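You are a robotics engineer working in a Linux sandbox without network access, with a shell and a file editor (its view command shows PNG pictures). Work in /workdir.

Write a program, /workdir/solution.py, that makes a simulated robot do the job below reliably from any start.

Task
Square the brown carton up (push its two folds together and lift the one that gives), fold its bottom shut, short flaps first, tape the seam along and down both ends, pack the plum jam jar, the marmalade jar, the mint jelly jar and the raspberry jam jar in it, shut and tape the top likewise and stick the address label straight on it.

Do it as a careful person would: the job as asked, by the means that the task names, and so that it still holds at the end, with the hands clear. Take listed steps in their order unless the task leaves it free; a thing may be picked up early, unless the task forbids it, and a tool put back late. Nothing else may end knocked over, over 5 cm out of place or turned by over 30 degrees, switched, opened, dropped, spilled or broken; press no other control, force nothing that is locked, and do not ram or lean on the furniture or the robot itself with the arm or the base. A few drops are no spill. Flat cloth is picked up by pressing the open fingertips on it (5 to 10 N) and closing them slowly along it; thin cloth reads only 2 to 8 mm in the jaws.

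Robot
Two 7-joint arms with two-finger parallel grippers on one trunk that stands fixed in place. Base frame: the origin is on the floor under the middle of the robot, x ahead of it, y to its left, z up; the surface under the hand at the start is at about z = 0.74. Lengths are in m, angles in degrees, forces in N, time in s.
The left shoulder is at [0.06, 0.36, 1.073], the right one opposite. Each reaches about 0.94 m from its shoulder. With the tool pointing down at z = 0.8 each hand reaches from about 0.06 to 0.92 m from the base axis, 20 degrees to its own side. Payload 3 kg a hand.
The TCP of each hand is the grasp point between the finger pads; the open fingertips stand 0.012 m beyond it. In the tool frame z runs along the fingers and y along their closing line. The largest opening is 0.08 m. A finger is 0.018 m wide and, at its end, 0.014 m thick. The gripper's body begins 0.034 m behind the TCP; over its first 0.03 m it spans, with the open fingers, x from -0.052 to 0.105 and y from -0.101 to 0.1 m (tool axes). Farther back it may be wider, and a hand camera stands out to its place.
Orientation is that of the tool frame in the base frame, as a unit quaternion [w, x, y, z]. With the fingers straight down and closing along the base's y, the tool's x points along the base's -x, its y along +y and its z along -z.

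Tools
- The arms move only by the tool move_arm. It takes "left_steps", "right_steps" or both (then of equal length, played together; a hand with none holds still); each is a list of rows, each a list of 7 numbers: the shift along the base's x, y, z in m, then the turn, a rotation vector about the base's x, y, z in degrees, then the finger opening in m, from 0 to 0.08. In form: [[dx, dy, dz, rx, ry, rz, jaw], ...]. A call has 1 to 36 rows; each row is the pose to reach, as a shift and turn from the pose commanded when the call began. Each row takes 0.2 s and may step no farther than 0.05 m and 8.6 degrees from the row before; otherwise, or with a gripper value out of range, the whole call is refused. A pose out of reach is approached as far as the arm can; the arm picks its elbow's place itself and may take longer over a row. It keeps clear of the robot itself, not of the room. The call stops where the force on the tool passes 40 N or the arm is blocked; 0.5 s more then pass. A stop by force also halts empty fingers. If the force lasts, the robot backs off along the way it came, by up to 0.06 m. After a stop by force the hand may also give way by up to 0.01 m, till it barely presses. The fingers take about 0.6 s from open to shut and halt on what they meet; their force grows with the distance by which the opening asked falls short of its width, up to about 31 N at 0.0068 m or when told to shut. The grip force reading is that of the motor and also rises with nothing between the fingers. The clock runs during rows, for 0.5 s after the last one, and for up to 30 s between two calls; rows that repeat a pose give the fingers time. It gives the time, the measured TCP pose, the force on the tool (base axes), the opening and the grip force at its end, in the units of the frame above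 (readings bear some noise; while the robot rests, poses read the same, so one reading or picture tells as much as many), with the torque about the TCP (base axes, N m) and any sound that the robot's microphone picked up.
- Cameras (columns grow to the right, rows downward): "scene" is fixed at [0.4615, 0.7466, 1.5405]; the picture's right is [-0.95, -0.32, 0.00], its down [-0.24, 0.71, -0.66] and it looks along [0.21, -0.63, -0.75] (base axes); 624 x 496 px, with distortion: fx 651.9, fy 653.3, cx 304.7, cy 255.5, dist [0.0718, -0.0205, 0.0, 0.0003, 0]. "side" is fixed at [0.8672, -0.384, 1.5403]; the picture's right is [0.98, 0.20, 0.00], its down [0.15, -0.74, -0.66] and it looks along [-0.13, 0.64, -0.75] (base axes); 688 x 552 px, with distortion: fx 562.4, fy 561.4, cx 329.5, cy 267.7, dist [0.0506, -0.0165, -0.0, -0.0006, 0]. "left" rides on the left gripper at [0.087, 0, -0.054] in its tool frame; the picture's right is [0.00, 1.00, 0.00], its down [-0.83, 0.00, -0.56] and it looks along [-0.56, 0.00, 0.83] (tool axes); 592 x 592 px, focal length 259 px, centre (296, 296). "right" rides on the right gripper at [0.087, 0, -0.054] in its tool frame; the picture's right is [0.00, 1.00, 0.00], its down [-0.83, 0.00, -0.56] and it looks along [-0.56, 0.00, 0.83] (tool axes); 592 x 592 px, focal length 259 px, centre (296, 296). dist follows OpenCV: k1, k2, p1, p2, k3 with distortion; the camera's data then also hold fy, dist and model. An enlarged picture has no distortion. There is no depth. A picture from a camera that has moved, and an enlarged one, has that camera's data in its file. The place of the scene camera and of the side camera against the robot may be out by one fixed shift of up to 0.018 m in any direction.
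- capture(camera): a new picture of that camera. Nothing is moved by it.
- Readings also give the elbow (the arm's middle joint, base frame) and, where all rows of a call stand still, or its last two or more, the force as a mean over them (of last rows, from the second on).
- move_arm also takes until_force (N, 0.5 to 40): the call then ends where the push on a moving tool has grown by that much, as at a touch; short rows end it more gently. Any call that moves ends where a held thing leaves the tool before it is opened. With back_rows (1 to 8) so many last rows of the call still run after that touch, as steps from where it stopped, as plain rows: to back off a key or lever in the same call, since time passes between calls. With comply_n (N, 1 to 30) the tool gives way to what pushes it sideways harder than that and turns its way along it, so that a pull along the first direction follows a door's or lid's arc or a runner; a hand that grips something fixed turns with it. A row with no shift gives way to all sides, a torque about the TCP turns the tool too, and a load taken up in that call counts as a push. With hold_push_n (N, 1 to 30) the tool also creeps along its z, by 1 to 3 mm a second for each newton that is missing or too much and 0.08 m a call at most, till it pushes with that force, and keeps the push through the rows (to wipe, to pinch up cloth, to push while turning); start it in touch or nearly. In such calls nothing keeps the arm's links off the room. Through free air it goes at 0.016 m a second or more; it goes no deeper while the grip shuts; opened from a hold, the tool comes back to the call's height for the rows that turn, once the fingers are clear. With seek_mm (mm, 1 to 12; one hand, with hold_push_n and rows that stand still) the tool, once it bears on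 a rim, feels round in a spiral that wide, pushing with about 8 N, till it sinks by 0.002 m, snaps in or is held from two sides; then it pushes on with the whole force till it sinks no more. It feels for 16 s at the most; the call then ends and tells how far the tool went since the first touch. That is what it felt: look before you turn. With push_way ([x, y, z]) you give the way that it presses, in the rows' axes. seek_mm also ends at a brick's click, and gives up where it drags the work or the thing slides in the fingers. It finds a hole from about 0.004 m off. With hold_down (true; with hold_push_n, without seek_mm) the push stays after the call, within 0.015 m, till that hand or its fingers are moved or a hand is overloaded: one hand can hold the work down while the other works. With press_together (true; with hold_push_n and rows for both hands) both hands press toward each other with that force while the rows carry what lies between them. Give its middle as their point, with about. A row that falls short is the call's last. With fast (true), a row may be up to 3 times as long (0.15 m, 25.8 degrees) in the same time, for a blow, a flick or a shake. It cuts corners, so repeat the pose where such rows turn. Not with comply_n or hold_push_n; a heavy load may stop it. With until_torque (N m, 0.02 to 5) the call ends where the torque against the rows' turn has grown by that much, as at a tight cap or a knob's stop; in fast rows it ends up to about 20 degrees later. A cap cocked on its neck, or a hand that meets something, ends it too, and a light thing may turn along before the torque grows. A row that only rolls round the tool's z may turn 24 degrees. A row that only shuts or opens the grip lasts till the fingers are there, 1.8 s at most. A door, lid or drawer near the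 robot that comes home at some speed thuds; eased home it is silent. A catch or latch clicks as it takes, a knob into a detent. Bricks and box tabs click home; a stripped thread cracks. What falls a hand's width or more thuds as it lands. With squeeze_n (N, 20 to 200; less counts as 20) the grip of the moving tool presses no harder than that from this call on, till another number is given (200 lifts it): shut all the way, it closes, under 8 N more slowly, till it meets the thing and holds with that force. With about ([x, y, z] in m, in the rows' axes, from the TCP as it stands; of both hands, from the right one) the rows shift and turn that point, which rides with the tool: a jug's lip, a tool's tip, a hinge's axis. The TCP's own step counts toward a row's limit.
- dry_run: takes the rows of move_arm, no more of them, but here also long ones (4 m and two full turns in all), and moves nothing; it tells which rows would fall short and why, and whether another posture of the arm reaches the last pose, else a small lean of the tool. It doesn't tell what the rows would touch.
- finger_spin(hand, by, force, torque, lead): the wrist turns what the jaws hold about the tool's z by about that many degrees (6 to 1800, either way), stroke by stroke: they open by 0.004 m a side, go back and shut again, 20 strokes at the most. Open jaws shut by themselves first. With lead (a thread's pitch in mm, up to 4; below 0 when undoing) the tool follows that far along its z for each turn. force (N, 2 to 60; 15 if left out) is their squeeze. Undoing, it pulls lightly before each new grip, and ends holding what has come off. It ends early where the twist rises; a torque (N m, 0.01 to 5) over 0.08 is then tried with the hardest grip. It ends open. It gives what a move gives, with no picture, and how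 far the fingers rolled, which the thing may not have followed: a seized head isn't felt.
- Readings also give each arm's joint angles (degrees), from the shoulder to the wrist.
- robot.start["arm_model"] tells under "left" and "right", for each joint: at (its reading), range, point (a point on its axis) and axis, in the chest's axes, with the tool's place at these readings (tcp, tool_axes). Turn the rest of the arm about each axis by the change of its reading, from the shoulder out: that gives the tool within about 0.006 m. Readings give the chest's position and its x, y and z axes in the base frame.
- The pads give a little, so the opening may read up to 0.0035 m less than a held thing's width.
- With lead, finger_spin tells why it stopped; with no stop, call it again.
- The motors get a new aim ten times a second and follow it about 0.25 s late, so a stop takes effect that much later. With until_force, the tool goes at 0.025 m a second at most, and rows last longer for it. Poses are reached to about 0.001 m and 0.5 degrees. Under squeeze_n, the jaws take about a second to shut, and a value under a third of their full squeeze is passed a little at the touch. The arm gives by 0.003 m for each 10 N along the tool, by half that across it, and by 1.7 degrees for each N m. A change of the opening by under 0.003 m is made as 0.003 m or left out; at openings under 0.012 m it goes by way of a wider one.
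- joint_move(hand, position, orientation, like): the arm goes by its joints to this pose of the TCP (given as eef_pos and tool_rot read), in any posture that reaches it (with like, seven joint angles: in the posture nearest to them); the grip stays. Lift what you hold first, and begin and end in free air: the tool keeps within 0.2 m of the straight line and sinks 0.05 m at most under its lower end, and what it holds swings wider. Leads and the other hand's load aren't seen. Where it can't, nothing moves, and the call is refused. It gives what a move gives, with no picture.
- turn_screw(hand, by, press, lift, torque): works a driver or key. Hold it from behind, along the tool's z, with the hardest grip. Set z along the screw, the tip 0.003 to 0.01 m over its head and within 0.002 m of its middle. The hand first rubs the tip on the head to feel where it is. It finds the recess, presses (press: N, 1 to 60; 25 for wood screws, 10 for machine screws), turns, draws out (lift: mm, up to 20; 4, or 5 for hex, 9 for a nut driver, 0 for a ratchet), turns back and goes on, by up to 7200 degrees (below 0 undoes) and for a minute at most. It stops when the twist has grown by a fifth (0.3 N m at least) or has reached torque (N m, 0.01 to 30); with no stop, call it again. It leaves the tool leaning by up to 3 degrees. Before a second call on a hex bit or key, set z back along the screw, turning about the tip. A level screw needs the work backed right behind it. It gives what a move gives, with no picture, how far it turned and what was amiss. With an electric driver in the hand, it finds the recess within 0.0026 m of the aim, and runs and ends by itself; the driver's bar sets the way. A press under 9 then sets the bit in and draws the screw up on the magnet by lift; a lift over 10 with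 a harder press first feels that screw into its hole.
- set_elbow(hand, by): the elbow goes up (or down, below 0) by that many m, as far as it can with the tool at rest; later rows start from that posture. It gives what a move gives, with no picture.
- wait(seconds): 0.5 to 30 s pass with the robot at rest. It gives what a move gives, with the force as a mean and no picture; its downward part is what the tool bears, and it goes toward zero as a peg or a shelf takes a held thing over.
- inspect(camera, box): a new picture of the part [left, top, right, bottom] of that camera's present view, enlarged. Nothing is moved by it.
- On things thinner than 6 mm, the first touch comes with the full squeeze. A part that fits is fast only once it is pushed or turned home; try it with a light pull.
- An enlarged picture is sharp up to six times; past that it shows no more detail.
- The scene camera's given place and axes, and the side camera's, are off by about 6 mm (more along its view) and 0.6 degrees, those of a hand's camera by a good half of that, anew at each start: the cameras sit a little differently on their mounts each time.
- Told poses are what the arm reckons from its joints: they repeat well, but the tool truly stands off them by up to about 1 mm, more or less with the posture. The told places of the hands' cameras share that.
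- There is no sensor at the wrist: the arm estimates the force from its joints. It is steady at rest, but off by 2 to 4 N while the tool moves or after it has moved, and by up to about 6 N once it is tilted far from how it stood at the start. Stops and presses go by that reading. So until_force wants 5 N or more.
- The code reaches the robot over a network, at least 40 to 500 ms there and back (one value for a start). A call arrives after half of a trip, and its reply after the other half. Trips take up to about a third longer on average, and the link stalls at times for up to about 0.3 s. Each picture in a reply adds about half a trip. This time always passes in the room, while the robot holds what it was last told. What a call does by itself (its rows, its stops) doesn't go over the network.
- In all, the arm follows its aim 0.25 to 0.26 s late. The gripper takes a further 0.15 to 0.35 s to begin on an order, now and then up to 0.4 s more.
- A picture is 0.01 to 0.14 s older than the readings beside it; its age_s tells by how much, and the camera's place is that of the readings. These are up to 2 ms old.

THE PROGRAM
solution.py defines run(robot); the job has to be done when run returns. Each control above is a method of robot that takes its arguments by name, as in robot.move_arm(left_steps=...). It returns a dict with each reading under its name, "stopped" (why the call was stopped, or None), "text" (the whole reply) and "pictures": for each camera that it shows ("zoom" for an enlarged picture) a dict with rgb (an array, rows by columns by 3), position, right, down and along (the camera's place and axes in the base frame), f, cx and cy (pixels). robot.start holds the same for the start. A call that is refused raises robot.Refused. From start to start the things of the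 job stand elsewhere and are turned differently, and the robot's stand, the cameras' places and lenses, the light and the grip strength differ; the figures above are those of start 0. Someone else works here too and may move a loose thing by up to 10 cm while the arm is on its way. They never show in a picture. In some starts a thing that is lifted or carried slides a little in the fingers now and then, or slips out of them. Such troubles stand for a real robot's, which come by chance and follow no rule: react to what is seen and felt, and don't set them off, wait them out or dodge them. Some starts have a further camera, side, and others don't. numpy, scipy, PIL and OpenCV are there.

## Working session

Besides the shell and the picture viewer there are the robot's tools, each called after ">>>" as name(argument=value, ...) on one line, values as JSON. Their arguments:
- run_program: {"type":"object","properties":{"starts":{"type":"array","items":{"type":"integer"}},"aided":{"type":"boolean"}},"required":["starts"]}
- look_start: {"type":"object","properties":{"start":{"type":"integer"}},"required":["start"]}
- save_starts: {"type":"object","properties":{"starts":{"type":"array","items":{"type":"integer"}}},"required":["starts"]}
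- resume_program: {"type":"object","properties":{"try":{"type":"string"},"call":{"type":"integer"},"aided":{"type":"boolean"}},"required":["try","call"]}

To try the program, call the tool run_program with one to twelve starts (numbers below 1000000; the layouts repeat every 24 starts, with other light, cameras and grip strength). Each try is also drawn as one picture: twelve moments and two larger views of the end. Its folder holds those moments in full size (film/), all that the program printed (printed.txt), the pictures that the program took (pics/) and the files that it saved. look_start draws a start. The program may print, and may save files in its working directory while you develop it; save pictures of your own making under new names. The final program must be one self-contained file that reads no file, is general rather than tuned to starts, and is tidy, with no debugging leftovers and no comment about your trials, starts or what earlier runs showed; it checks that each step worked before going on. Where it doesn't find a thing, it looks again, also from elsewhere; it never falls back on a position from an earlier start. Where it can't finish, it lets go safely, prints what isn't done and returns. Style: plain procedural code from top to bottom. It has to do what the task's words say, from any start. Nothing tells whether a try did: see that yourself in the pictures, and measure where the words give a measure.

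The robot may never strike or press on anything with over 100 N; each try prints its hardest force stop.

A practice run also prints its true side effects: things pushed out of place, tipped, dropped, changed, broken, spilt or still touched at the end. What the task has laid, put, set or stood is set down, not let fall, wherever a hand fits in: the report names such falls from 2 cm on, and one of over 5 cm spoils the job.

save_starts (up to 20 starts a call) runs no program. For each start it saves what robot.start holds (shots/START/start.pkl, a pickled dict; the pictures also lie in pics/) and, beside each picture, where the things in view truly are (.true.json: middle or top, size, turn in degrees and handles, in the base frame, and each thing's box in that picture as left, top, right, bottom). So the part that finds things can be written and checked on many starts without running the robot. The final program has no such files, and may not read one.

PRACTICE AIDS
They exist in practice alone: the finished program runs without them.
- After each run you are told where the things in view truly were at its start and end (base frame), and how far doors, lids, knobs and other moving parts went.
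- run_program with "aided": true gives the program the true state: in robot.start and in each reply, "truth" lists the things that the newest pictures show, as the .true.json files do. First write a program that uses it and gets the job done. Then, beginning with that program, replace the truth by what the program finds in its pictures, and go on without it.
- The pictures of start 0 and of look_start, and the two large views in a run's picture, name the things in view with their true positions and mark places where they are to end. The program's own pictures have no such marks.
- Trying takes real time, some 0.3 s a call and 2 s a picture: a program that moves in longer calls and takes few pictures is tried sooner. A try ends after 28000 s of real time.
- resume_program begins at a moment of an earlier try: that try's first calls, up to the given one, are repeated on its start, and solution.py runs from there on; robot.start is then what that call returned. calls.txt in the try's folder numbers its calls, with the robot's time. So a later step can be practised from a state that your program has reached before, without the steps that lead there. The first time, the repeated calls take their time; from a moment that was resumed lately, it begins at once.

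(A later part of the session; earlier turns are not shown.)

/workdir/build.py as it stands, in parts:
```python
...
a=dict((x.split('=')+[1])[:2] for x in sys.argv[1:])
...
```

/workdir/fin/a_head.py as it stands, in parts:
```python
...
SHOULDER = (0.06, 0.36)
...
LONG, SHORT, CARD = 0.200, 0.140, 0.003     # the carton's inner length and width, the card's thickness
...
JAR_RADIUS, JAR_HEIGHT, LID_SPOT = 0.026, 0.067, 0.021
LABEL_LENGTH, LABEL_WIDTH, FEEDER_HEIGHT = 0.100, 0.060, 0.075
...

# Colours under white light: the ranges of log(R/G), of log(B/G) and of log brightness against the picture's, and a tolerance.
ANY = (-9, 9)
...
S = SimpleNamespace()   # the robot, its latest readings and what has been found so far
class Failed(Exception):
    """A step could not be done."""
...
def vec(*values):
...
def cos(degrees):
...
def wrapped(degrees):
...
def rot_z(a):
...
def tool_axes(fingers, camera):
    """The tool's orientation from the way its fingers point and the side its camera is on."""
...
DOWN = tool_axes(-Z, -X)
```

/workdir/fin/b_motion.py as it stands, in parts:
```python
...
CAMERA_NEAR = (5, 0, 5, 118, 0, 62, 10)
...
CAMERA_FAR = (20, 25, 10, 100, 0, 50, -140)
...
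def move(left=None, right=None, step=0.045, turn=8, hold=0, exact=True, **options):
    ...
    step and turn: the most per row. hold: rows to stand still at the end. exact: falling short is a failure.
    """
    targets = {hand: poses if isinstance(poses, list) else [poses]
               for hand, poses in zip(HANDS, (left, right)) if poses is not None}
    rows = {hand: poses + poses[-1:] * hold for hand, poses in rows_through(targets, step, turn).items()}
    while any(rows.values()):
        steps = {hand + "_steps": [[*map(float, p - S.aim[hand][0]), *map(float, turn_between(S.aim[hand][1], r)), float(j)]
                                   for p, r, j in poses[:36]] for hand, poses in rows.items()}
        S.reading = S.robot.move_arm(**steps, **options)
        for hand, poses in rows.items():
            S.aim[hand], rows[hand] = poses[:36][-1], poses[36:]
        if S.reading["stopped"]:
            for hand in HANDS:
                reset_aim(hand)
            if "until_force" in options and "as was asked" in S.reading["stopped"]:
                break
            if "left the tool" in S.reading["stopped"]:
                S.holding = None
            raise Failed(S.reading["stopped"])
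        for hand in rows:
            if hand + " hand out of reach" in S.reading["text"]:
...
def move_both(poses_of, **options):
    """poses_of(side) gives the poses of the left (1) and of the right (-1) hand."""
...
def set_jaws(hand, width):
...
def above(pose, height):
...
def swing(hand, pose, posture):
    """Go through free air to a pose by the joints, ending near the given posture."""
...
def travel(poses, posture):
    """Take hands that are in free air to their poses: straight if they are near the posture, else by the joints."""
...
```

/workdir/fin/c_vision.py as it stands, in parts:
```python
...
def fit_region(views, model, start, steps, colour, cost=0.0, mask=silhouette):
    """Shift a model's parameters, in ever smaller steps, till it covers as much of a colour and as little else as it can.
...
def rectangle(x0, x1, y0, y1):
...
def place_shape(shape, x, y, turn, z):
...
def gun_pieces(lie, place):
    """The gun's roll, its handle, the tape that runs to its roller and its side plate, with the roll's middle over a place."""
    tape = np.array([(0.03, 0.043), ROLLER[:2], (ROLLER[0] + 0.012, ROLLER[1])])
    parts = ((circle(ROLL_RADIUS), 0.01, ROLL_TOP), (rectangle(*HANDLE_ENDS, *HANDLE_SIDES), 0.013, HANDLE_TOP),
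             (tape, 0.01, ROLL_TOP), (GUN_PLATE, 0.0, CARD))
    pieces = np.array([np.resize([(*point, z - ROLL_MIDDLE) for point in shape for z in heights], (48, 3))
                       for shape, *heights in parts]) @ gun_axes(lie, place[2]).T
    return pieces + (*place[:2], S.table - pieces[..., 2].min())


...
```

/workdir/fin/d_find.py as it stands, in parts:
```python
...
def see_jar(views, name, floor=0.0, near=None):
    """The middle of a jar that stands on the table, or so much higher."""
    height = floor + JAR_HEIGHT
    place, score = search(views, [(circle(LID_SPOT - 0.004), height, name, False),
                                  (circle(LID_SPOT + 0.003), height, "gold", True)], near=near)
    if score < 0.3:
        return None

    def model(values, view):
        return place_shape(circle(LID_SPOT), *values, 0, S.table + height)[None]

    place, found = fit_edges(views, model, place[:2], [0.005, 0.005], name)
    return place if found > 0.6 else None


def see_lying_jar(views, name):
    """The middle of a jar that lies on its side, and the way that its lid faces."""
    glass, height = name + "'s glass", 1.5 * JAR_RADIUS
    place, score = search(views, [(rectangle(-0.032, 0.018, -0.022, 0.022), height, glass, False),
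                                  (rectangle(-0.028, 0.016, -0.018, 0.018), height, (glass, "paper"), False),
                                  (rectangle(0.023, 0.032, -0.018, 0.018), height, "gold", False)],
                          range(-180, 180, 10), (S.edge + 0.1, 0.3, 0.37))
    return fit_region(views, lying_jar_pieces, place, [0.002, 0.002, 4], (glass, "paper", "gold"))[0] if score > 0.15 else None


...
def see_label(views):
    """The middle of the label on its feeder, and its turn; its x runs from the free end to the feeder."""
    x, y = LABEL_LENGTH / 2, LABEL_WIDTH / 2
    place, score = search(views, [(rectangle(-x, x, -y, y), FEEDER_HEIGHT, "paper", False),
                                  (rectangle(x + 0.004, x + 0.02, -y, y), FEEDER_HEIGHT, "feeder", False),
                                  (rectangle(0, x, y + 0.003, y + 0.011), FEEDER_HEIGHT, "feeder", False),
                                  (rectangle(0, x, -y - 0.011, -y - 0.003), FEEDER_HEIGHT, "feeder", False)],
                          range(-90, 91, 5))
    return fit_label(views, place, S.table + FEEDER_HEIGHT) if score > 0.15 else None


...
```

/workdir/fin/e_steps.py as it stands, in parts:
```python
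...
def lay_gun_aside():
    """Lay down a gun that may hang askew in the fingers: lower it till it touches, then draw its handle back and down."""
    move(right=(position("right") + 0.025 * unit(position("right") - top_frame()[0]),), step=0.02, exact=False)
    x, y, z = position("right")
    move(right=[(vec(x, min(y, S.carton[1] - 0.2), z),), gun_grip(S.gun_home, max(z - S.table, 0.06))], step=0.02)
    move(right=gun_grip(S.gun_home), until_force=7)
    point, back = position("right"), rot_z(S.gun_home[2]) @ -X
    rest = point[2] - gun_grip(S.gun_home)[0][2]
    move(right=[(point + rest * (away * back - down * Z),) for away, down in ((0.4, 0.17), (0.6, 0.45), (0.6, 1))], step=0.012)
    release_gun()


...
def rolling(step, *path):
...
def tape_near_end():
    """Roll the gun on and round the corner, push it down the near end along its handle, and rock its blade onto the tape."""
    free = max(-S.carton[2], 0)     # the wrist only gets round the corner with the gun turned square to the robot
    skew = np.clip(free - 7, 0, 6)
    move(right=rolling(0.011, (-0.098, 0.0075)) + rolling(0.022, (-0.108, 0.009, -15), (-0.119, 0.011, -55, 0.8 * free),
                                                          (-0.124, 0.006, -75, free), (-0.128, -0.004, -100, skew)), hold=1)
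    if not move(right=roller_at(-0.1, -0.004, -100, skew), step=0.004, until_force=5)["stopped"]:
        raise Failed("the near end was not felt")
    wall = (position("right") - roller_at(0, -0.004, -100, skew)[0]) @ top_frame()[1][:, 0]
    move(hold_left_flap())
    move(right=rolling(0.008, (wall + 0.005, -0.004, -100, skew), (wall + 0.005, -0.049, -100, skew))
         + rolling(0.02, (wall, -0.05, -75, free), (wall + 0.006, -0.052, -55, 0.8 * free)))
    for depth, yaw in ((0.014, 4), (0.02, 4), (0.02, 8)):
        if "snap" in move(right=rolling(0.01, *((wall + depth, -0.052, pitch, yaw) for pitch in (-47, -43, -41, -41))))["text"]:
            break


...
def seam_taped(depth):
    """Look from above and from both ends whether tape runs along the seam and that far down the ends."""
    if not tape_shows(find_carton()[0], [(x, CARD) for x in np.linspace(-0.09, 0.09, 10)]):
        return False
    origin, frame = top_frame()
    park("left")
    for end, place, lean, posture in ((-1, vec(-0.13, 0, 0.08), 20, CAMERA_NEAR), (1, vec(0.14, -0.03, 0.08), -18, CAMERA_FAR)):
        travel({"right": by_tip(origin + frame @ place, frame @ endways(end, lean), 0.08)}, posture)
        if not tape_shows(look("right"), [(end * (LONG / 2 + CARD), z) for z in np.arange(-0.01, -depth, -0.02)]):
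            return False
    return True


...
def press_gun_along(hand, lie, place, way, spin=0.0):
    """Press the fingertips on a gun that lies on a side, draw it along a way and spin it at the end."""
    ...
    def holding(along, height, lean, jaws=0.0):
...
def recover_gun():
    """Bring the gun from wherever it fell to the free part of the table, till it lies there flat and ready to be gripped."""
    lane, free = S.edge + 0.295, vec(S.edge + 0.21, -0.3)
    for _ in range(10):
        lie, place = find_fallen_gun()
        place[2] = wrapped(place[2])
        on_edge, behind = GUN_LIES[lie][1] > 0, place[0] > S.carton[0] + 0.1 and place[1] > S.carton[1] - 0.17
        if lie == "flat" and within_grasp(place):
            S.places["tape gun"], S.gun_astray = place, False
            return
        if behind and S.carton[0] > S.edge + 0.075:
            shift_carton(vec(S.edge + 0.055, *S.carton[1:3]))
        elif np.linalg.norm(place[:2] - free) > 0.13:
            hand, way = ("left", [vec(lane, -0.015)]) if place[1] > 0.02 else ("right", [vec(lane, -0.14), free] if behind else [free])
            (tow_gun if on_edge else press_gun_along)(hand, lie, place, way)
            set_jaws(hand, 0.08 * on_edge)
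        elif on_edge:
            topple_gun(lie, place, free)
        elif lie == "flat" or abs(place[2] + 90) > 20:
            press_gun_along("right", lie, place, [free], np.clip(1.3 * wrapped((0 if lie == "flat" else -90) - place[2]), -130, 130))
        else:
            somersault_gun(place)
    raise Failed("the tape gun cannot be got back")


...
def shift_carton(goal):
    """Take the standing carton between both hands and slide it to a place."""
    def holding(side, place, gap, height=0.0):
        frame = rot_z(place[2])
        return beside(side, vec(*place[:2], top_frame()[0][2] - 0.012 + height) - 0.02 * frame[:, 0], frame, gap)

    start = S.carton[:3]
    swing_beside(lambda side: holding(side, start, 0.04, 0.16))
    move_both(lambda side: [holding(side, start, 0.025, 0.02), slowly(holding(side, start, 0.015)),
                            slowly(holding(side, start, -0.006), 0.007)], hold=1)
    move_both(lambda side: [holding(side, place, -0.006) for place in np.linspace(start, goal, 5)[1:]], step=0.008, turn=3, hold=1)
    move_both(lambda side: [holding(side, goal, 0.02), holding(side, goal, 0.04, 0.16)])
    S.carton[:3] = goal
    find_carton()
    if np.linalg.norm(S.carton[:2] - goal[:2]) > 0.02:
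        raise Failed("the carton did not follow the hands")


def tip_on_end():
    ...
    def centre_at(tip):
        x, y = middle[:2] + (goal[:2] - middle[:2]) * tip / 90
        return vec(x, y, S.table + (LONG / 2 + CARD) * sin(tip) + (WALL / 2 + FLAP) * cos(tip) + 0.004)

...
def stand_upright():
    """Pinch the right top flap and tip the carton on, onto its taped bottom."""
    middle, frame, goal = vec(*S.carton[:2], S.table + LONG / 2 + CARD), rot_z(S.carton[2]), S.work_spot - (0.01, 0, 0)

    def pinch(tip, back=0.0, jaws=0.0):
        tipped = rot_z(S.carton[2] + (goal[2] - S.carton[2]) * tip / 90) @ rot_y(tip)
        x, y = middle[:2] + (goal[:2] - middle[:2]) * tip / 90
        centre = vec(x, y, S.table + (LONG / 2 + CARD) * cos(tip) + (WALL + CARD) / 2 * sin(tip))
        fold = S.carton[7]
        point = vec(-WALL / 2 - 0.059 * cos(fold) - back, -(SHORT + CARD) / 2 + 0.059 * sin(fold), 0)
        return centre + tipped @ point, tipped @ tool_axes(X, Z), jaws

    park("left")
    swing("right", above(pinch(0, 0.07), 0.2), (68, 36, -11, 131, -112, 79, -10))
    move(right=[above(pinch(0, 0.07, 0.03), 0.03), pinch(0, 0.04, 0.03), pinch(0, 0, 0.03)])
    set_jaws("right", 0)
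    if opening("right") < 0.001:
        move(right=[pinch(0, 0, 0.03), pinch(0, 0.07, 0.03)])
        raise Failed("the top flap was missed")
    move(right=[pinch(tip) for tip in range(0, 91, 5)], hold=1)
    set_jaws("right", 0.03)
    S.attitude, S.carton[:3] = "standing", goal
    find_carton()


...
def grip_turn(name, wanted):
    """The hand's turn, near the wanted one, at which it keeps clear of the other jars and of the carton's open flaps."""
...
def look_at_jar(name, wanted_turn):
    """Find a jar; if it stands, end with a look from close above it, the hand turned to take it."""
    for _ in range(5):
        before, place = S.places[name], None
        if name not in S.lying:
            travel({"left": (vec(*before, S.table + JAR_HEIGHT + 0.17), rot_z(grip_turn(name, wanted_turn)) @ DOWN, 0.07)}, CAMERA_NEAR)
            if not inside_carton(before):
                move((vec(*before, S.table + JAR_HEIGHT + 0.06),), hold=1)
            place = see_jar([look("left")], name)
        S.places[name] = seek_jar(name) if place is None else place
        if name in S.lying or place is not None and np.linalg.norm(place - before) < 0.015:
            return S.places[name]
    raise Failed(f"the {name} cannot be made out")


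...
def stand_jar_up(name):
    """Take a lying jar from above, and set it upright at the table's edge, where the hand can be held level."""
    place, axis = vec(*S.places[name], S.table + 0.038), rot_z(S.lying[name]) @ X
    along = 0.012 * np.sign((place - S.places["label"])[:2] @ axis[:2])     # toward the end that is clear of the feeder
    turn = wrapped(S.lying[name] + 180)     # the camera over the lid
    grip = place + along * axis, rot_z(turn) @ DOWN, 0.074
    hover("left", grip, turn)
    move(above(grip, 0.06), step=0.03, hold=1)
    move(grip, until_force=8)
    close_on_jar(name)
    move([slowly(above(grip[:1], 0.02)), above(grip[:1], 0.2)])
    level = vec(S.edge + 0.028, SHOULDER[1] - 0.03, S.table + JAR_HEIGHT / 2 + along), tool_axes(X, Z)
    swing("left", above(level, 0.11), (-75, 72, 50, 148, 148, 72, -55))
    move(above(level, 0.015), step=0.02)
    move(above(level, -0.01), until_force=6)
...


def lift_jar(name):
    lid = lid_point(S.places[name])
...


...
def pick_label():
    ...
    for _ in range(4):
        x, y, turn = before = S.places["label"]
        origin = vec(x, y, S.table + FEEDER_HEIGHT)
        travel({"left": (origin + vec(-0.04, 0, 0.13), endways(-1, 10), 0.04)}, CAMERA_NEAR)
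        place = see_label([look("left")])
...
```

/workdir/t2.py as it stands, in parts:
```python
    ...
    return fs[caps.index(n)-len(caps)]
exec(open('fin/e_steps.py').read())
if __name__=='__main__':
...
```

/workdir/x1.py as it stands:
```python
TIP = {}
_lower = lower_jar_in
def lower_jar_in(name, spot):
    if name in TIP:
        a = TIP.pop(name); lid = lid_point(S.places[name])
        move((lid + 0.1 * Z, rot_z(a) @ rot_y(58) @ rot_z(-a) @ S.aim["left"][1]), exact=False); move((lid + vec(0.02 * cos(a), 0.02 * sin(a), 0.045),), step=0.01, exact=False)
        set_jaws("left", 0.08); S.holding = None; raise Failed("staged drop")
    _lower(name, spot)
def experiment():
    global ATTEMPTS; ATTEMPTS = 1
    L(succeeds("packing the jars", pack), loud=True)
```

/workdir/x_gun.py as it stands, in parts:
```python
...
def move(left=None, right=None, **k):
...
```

>>> resume_program(try="106_start12", call=320, aided=true)

```text
start 12: the program ran to its end; ended at 788 s after 29 calls; force stops 0; side effects: jp berry is still touched; picture: runs/107_start12/film.png
truly, at the start (base frame, m): brown carton middle [0.692, 0.126, 0.742], turned -83.0 degrees; plum jam jar middle [0.614, 0.334, 0.773], turned -90.0 degrees; brown carton inside top [0.65, 0.121, 0.813], turned -83.0 degrees; marmalade jar middle [0.614, 0.409, 0.773], turned -84.0 degrees; mint jelly jar middle [0.692, 0.286, 0.773], turned -104.0 degrees; raspberry jam jar middle [0.73, 0.366, 0.773], turned -75.0 degrees; address label middle [0.865, 0.36, 0.815], turned -103.0 degrees; brown carton back wall middle [0.709, -0.013, 0.751], turned to 178.0 degrees (shut 90.0, open 0.0); brown carton back bottom flap middle [0.626, -0.023, 0.751], turned to 0.0 degrees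 (shut 90.0, open 0.0); brown carton right wall middle [0.713, -0.043, 0.744], turned to 2.0 degrees (shut 90.0, open 0.0); brown carton right bottom flap middle [0.633, -0.053, 0.744], turned to -0.0 degrees (shut 90.0, open 0.0); brown carton back top flap middle [0.792, -0.003, 0.751], turned to 0.0 degrees (shut 90.0, open 0.0); brown carton right top flap middle [0.792, -0.033, 0.744], turned to -0.0 degrees (shut 90.0, open 0.0); pressing block middle [0.28, 0.64, 0.758], turned 0.0 degrees; brown carton front bottom flap middle [0.609, 0.116, 0.742], turned to 0.0 degrees (shut 90.0, open 0.0); brown carton left wall middle [0.688, 0.156, 0.748], turned to 2.0 degrees (shut 90.0, open 0.0)
truly, at the end (base frame, m): brown carton middle [0.646, 0.104, 0.79], turned -9.0 degrees; plum jam jar middle [0.681, -0.006, 0.781], turned -89.0 degrees; brown carton inside top [0.635, 0.033, 0.748], turned -9.0 degrees; marmalade jar middle [0.586, 0.01, 0.781], turned -65.0 degrees; mint jelly jar middle [0.691, 0.056, 0.781], turned -81.0 degrees; raspberry jam jar middle [0.57, 0.329, 1.027], turned -93.0 degrees; address label middle [0.865, 0.36, 0.815], turned -103.0 degrees; brown carton front top flap middle [0.651, 0.131, 0.861], turned to -50.9 degrees (shut 90.0, open 0.0); brown carton left top flap middle [0.509, 0.051, 0.855], turned to -54.2 degrees (shut 90.0, open 0.0); brown carton left wall middle [0.538, 0.048, 0.79], turned to 87.3 degrees (shut 90.0, open 0.0); brown carton front bottom flap middle [0.641, 0.068, 0.742], turned to 90.2 degrees (shut 90.0, open 0.0); brown carton left bottom flap middle [0.573, 0.044, 0.746], turned to 89.9 degrees (shut 90.0, open 0.0); brown carton right top flap middle [0.769, 0.014, 0.853], turned to -58.9 degrees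 (shut 90.0, open 0.0); label feeder middle [0.898, 0.353, 0.777], turned -103.0 degrees; brown carton right wall middle [0.739, 0.017, 0.79], turned to 87.3 degrees (shut 90.0, open 0.0); brown carton back top flap middle [0.626, -0.066, 0.861], turned to -50.7 degrees (shut 90.0, open 0.0)
truly, parts that move: brown carton back wall turns from 90 (shut) to 0 (open) degrees: 178 at the start, 92.7 to 178 on the way, 92.7 at the end; brown carton back bottom flap turns from 90 (shut) to 0 (open) degrees: 0 at the start, 0 to 90.2 on the way, 90.2 at the end; brown carton right wall turns from 90 (shut) to 0 (open) degrees: 2 at the start, 2 to 87.3 on the way, 87.3 at the end; brown carton right bottom flap turns from 90 (shut) to 0 (open) degrees: -0 at the start, -0 to 89.9 on the way, 89.9 at the end; brown carton back top flap turns from 90 (shut) to 0 (open) degrees: 0 at the start, -50.7 to 0 on the way, -50.7 at the end; brown carton right top flap turns from 90 (shut) to 0 (open) degrees: -0 at the start, -58.9 to -0 on the way, -58.9 at the end; brown carton front bottom flap turns from 90 (shut) to 0 (open) degrees: 0 at the start, 0 to 90.2 on the way, 90.2 at the end; brown carton left wall turns from 90 (shut) to 0 (open) degrees: 2 at the start, 2 to 87.3 on the way, 87.3 at the end
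[322 659s] OK 0.28 out [  94.   40.  -68.  154. -151.   63.   28.] 0.051
[325 672s] OK 0.28 near [  94.   40.  -68.  154. -152.   64.   28.] 0.0508
[329 689s] OK 0.28 far [  94.   41.  -68.  154. -151.   64.   28.] 0.0508
[332 704s] OK 0.45 out [-93.  36.  66. 153. 151.  64. -24.] 0.0508
[335 720s] OK 0.45 near [-93.  36.  67. 153. 151.  64. -24.] 0.0508
[339 740s] OK 0.45 far [-93.  36.  66. 153. 151.  65. -24.] 0.0508
[342 760s] OK 0.33 out [-92.  72.  69. 155. 156.  65. -62.] 0.0505
[345 777s] OK 0.33 near [-92.  72.  69. 155. 156.  65. -62.] 0.0505
[346 777s] REFUSED joint_move it found no way there; nothing moved
[346 777s] NO 0.33 near the left arm cannot change its posture: it found no way there; nothing moved
[349 788s] REFUSED joint_move it found no way there; nothing moved
[349 788s] NO 0.33 far the left arm cannot change its posture: it found no way there; nothing moved
[349 788s] END
```

```bash
cd /workdir && python3 - <<'E'
p='fin/e_steps.py'; s=open(p).read()
old=s[s.index("    level = vec(S.edge + 0.028, SHOULDER[1] - 0.03"):s.index("def lift_jar")]
new='''    level = vec(S.edge + 0.028, 0.28, S.table + JAR_HEIGHT / 2 + along), tool_axes(X, Z)
    move((level[0] + 0.24 * Z,))
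    swing("left", above(level, 0.14), (80, 63, -43, 140, -135, 69, 36))
    move(above(level, 0.02), step=0.03)
    move(above(level, -0.01), until_force=6)
    set_jaws("left", 0.08)
    S.holding, S.places[name] = None, level[0][:2] + (0.012, 0)
    del S.lying[name]
    move(above(level, 0.14), step=0.02)
    swing("left", (level[0] + 0.28 * Z, DOWN), CAMERA_NEAR)


'''
s=s.replace(old,new); open(p,'w').write(s)
E
python3 build.py resume=106_start12:313 extra=x1.py; python3 build.py resume=105_start12:300 extra=x1.py
```

```text
built 1907
built 1907
```

>>> resume_program(try="105_start12", call=300, aided=true)

```text
start 12: the program ran to its end; ended at 699 s after 45 calls; force stops 0; side effects: none; picture: runs/108_start12/film.png
truly, at the start (base frame, m): brown carton middle [0.692, 0.126, 0.742], turned -83.0 degrees; plum jam jar middle [0.614, 0.334, 0.773], turned -90.0 degrees; brown carton inside top [0.65, 0.121, 0.813], turned -83.0 degrees; marmalade jar middle [0.614, 0.409, 0.773], turned -84.0 degrees; mint jelly jar middle [0.692, 0.286, 0.773], turned -104.0 degrees; raspberry jam jar middle [0.73, 0.366, 0.773], turned -75.0 degrees; address label middle [0.865, 0.36, 0.815], turned -103.0 degrees; brown carton back wall middle [0.709, -0.013, 0.751], turned to 178.0 degrees (shut 90.0, open 0.0); brown carton back bottom flap middle [0.626, -0.023, 0.751], turned to 0.0 degrees (shut 90.0, open 0.0); brown carton right wall middle [0.713, -0.043, 0.744], turned to 2.0 degrees (shut 90.0, open 0.0); brown carton right bottom flap middle [0.633, -0.053, 0.744], turned to -0.0 degrees (shut 90.0, open 0.0); brown carton back top flap middle [0.792, -0.003, 0.751], turned to 0.0 degrees (shut 90.0, open 0.0); brown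 carton right top flap middle [0.792, -0.033, 0.744], turned to -0.0 degrees (shut 90.0, open 0.0); pressing block middle [0.28, 0.64, 0.758], turned 0.0 degrees; brown carton front bottom flap middle [0.609, 0.116, 0.742], turned to 0.0 degrees (shut 90.0, open 0.0); brown carton left wall middle [0.688, 0.156, 0.748], turned to 2.0 degrees (shut 90.0, open 0.0)
truly, at the end (base frame, m): brown carton middle [0.647, 0.104, 0.79], turned -9.0 degrees; plum jam jar middle [0.681, -0.006, 0.781], turned -89.0 degrees; brown carton inside top [0.636, 0.033, 0.748], turned -9.0 degrees; marmalade jar middle [0.586, 0.011, 0.781], turned -65.0 degrees; mint jelly jar middle [0.691, 0.056, 0.781], turned -81.0 degrees; raspberry jam jar middle [0.595, 0.072, 0.781], turned -36.0 degrees; address label middle [0.865, 0.36, 0.815], turned -103.0 degrees; brown carton back top flap middle [0.626, -0.066, 0.861], turned to -50.7 degrees (shut 90.0, open 0.0); brown carton front top flap middle [0.651, 0.131, 0.86], turned to -51.3 degrees (shut 90.0, open 0.0); brown carton left top flap middle [0.509, 0.052, 0.855], turned to -54.2 degrees (shut 90.0, open 0.0); brown carton right top flap middle [0.77, 0.013, 0.853], turned to -58.9 degrees (shut 90.0, open 0.0); brown carton back wall middle [0.631, -0.039, 0.79], turned to 92.7 degrees (shut 90.0, open 0.0); brown carton left wall middle [0.538, 0.049, 0.79], turned to 87.3 degrees (shut 90.0, open 0.0); brown carton right wall middle [0.739, 0.016, 0.79], turned to 87.3 degrees (shut 90.0, open 0.0); brown carton back bottom flap middle [0.636, -0.004, 0.742], turned to 90.2 degrees (shut 90.0, open 0.0); brown carton front bottom flap middle [0.641, 0.069, 0.742], turned to 90.2 degrees (shut 90.0, open 0.0)
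truly, parts that move: brown carton back wall turns from 90 (shut) to 0 (open) degrees: 178 at the start, 92.7 to 178 on the way, 92.7 at the end; brown carton back bottom flap turns from 90 (shut) to 0 (open) degrees: 0 at the start, 0 to 90.2 on the way, 90.2 at the end; brown carton right wall turns from 90 (shut) to 0 (open) degrees: 2 at the start, 2 to 87.3 on the way, 87.3 at the end; brown carton right bottom flap turns from 90 (shut) to 0 (open) degrees: -0 at the start, -0 to 89.9 on the way, 89.9 at the end; brown carton back top flap turns from 90 (shut) to 0 (open) degrees: 0 at the start, -50.7 to 0 on the way, -50.7 at the end; brown carton right top flap turns from 90 (shut) to 0 (open) degrees: -0 at the start, -58.9 to -0 on the way, -58.9 at the end; brown carton front bottom flap turns from 90 (shut) to 0 (open) degrees: 0 at the start, 0 to 90.2 on the way, 90.2 at the end; brown carton left wall turns from 90 (shut) to 0 (open) degrees: 2 at the start, 2 to 87.3 on the way, 87.3 at the end
[313 631s] LYING raspberry jam jar [ 0.792  0.384 20.   ] ([0.789, 0.383, 0.765], -74.0, 91)
[345 699s] True
[345 699s] END
```

```bash
cd /workdir; python3 build.py final; awk 'length>125{print FILENAME":"FNR": "length}' fin/*.py; python3 - <<'E'
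import ast,re
src=open('/workdir/solution.py').read(); t=ast.parse(src)
names=[]
for n in t.body:
    if isinstance(n,ast.FunctionDef): names.append(n.name)
    if isinstance(n,ast.Assign):
        for x in ast.walk(n.targets[0]):
            if isinstance(x,ast.Name): names.append(x.id)
print('unused',[n for n in names if len(re.findall(r'\b'+n+r'\b',src))<2])
for f in ast.walk(t):
    if isinstance(f,ast.FunctionDef):
        st={x.id for x in ast.walk(f) if isinstance(x,ast.Name) and isinstance(x.ctx,ast.Store)}|{a.arg for a in f.args.args}
        ld={x.id for x in ast.walk(f) if isinstance(x,ast.Name) and isinstance(x.ctx,ast.Load)}
        if st-ld-{'_'}: print(f.name,st-ld-{'_'})
E
cat ver.py | head -50
```

```text
built 1801
fin/a_head.py:30: 126
fin/c_vision.py:225: 127
fin/d_find.py:53: 127
fin/d_find.py:92: 127
fin/e_steps.py:383: 127
fin/e_steps.py:437: 128
fin/e_steps.py:475: 128
fin/e_steps.py:635: 135
fin/e_steps.py:641: 133
fin/e_steps.py:670: 131
fin/e_steps.py:791: 136
unused ['run']
stand_upright {'frame'}
pick_label {'turn'}
model {'view'}
model {'view'}
model {'view'}
model {'view'}
"""ver.py PREFIX... : per run, the end views of both seams, the packed carton and the finished top"""
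import sys,glob,json,os,cv2,numpy as np
rows=[]
for r in sorted(sum((glob.glob(f'runs/{p}*') for p in sys.argv[1:]),[])):
    f={int(os.path.basename(p).split('_')[0]):p for p in glob.glob(r+'/pics/*.png') if not os.path.basename(p).startswith('000') and 'zoom' not in p}
    J={n:json.load(open(p[:-3]+'json')) for n,p in f.items()}
    single=[n for n in sorted(f) if 'right' in f[n] and n-1 not in f]
    ends=[n for n in single if abs(J[n]['along'][0])>0.2 and J[n]['position'][1]>-0.12 and abs(J[n]['along'][1])<0.4 and J[n]['along'][2]<-0.3]
    far=[n for n in ends if J[n]['along'][0]<0]; near=[n for n in ends if J[n]['along'][0]>0]
    first=lambda l:[n for k,n in enumerate(l) if k==len(l)-1 or l[k+1]-n>70]
    pairs=[n for n in sorted(f) if 'right' in f[n] and n-1 in f]
    def top(n): return max([p for p in pairs if p<n],default=None)
    pick=[]
    for a,b in zip(first(near),first(far)): pick+=[top(a),a,b]
    pick=(pick+[None]*6)[:6]+[pairs[-1]]
    ims=[]
    for n in pick:
        im=np.zeros((190,210,3),np.uint8) if n is None else cv2.resize(cv2.imread(f[n])[(90 if n in pairs else 40):(310 if n in pairs else 380),(175 if n in pairs else 108):(417 if n in pairs else 484)],(210,190))
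        cv2.putText(im,f"{r.split('start')[1]}:{n}",(3,14),0,0.45,(255,255,0),1); ims.append(im)
    rows.append(np.hstack(ims))
cv2.imwrite('v/a.png',np.vstack(rows))
```

```bash
cd /workdir && python3 - <<'E'
def sub(p,a,b):
    s=open(p).read(); assert s.count(a)==1,(p,a,s.count(a)); open(p,'w').write(s.replace(a,b))
e='fin/e_steps.py'
sub(e,"    middle, frame, goal = vec(*S.carton[:2], S.table + LONG / 2 + CARD), rot_z(S.carton[2]), S.work_spot - (0.01, 0, 0)\n",
      "    middle, goal = S.carton[:2].copy(), S.work_spot - (0.01, 0, 0)\n")
sub(e,"""        x, y = middle[:2] + (goal[:2] - middle[:2]) * tip / 90
        centre = vec(x, y, S.table + (LONG / 2 + CARD) * cos(tip)""","""        x, y = middle + (goal[:2] - middle) * tip / 90
        centre = vec(x, y, S.table + (LONG / 2 + CARD) * cos(tip)""")
sub(e,"""        x, y, turn = before = S.places["label"]
        origin = vec(x, y, S.table + FEEDER_HEIGHT)
""","""        before = S.places["label"]
        origin = vec(*before[:2], S.table + FEEDER_HEIGHT)
""")
sub(e,"""    move(right=[(point + rest * (away * back - down * Z),) for away, down in ((0.4, 0.17), (0.6, 0.45), (0.6, 1))], step=0.012)
""","""    arc = ((0.4, 0.17), (0.6, 0.45), (0.6, 1))
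    move(right=[(point + rest * (away * back - down * Z),) for away, down in arc], step=0.012)
""")
sub(e,"""        if "snap" in move(right=rolling(0.01, *((wall + depth, -0.052, pitch, yaw) for pitch in (-47, -43, -41, -41))))["text"]:
""","""        rocking = [(wall + depth, -0.052, pitch, yaw) for pitch in (-47, -43, -41, -41)]
        if "snap" in move(right=rolling(0.01, *rocking))["text"]:
""")
sub(e,"""    for end, place, lean, posture in ((-1, vec(-0.13, 0, 0.08), 20, CAMERA_NEAR), (1, vec(0.14, -0.03, 0.08), -18, CAMERA_FAR)):
""","""    for end, place, lean, posture in ((-1, vec(-0.13, 0, 0.08), 20, CAMERA_NEAR),
                                      (1, vec(0.14, -0.03, 0.08), -18, CAMERA_FAR)):
""")
sub(e,"""            hand, way = ("left", [vec(lane, -0.015)]) if place[1] > 0.02 else ("right", [vec(lane, -0.14), free] if behind else [free])
""","""            hand, way = "right", [vec(lane, -0.14), free] if behind else [free]
            if place[1] > 0.02:
                hand, way = "left", [vec(lane, -0.015)]
""")
sub(e,"""            press_gun_along("right", lie, place, [free], np.clip(1.3 * wrapped((0 if lie == "flat" else -90) - place[2]), -130, 130))
""","""            spin = wrapped((0 if lie == "flat" else -90) - place[2])
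            press_gun_along("right", lie, place, [free], np.clip(1.3 * spin, -130, 130))    # the gun lags behind the hand
""")
sub(e,"""    move_both(lambda side: [holding(side, place, -0.006) for place in np.linspace(start, goal, 5)[1:]], step=0.008, turn=3, hold=1)
""","""    way = np.linspace(start, goal, 5)[1:]
    move_both(lambda side: [holding(side, place, -0.006) for place in way], step=0.008, turn=3, hold=1)
""")
sub(e,"""            travel({"left": (vec(*before, S.table + JAR_HEIGHT + 0.17), rot_z(grip_turn(name, wanted_turn)) @ DOWN, 0.07)}, CAMERA_NEAR)
""","""            axes = rot_z(grip_turn(name, wanted_turn)) @ DOWN
            travel({"left": (vec(*before, S.table + JAR_HEIGHT + 0.17), axes, 0.07)}, CAMERA_NEAR)
""")
d='fin/d_find.py'
sub(d,"""    return fit_region(views, lying_jar_pieces, place, [0.002, 0.002, 4], (glass, "paper", "gold"))[0] if score > 0.15 else None
""","""    if score < 0.15:
        return None
    return fit_region(views, lying_jar_pieces, place, [0.002, 0.002, 4], (glass, "paper", "gold"))[0]
""")
sub(d,"""    def model(values, view):
        return place_shape(rectangle(-LABEL_LENGTH / 2, LABEL_LENGTH / 2, -LABEL_WIDTH / 2, LABEL_WIDTH / 2), *values, z)[None]
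""","""    x, y = LABEL_LENGTH / 2, LABEL_WIDTH / 2

    def model(values, view):
        return place_shape(rectangle(-x, x, -y, y), *values, z)[None]
""")
sub(d,'''    """The middle of a jar that stands on the table, or so much higher."""''','''    """The middle of a jar that stands on the table, or on a floor so much higher; near limits the search to a disc."""''')
sub('fin/c_vision.py','''    """The gun's roll, its handle, the tape that runs to its roller and its side plate, with the roll's middle over a place."""''',
 '''    """The gun's roll, handle, tape from roll to roller and side plate, with the roll's middle over a place."""''')
sub('fin/a_head.py',"# Colours under white light: the ranges of log(R/G), of log(B/G) and of log brightness against the picture's, and a tolerance.",
 "# Colours under white light: the ranges of log(R/G), log(B/G) and log brightness against the picture's, and a tolerance.")
sub('fin/b_motion.py',"""        S.reading = S.robot.move_arm(**steps, **options)
""","""        try:
            S.reading = S.robot.move_arm(**steps, **options)
        except S.robot.Refused as refusal:
            raise Failed(f"a move was refused: {refusal}") from None
""")
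s=open(e).read(); open(e,'w').write(s.rstrip('\n')+'\n\n\n')
E
python3 build.py final; cp solution.py v/final_109.py
```

```text
built 1818
```

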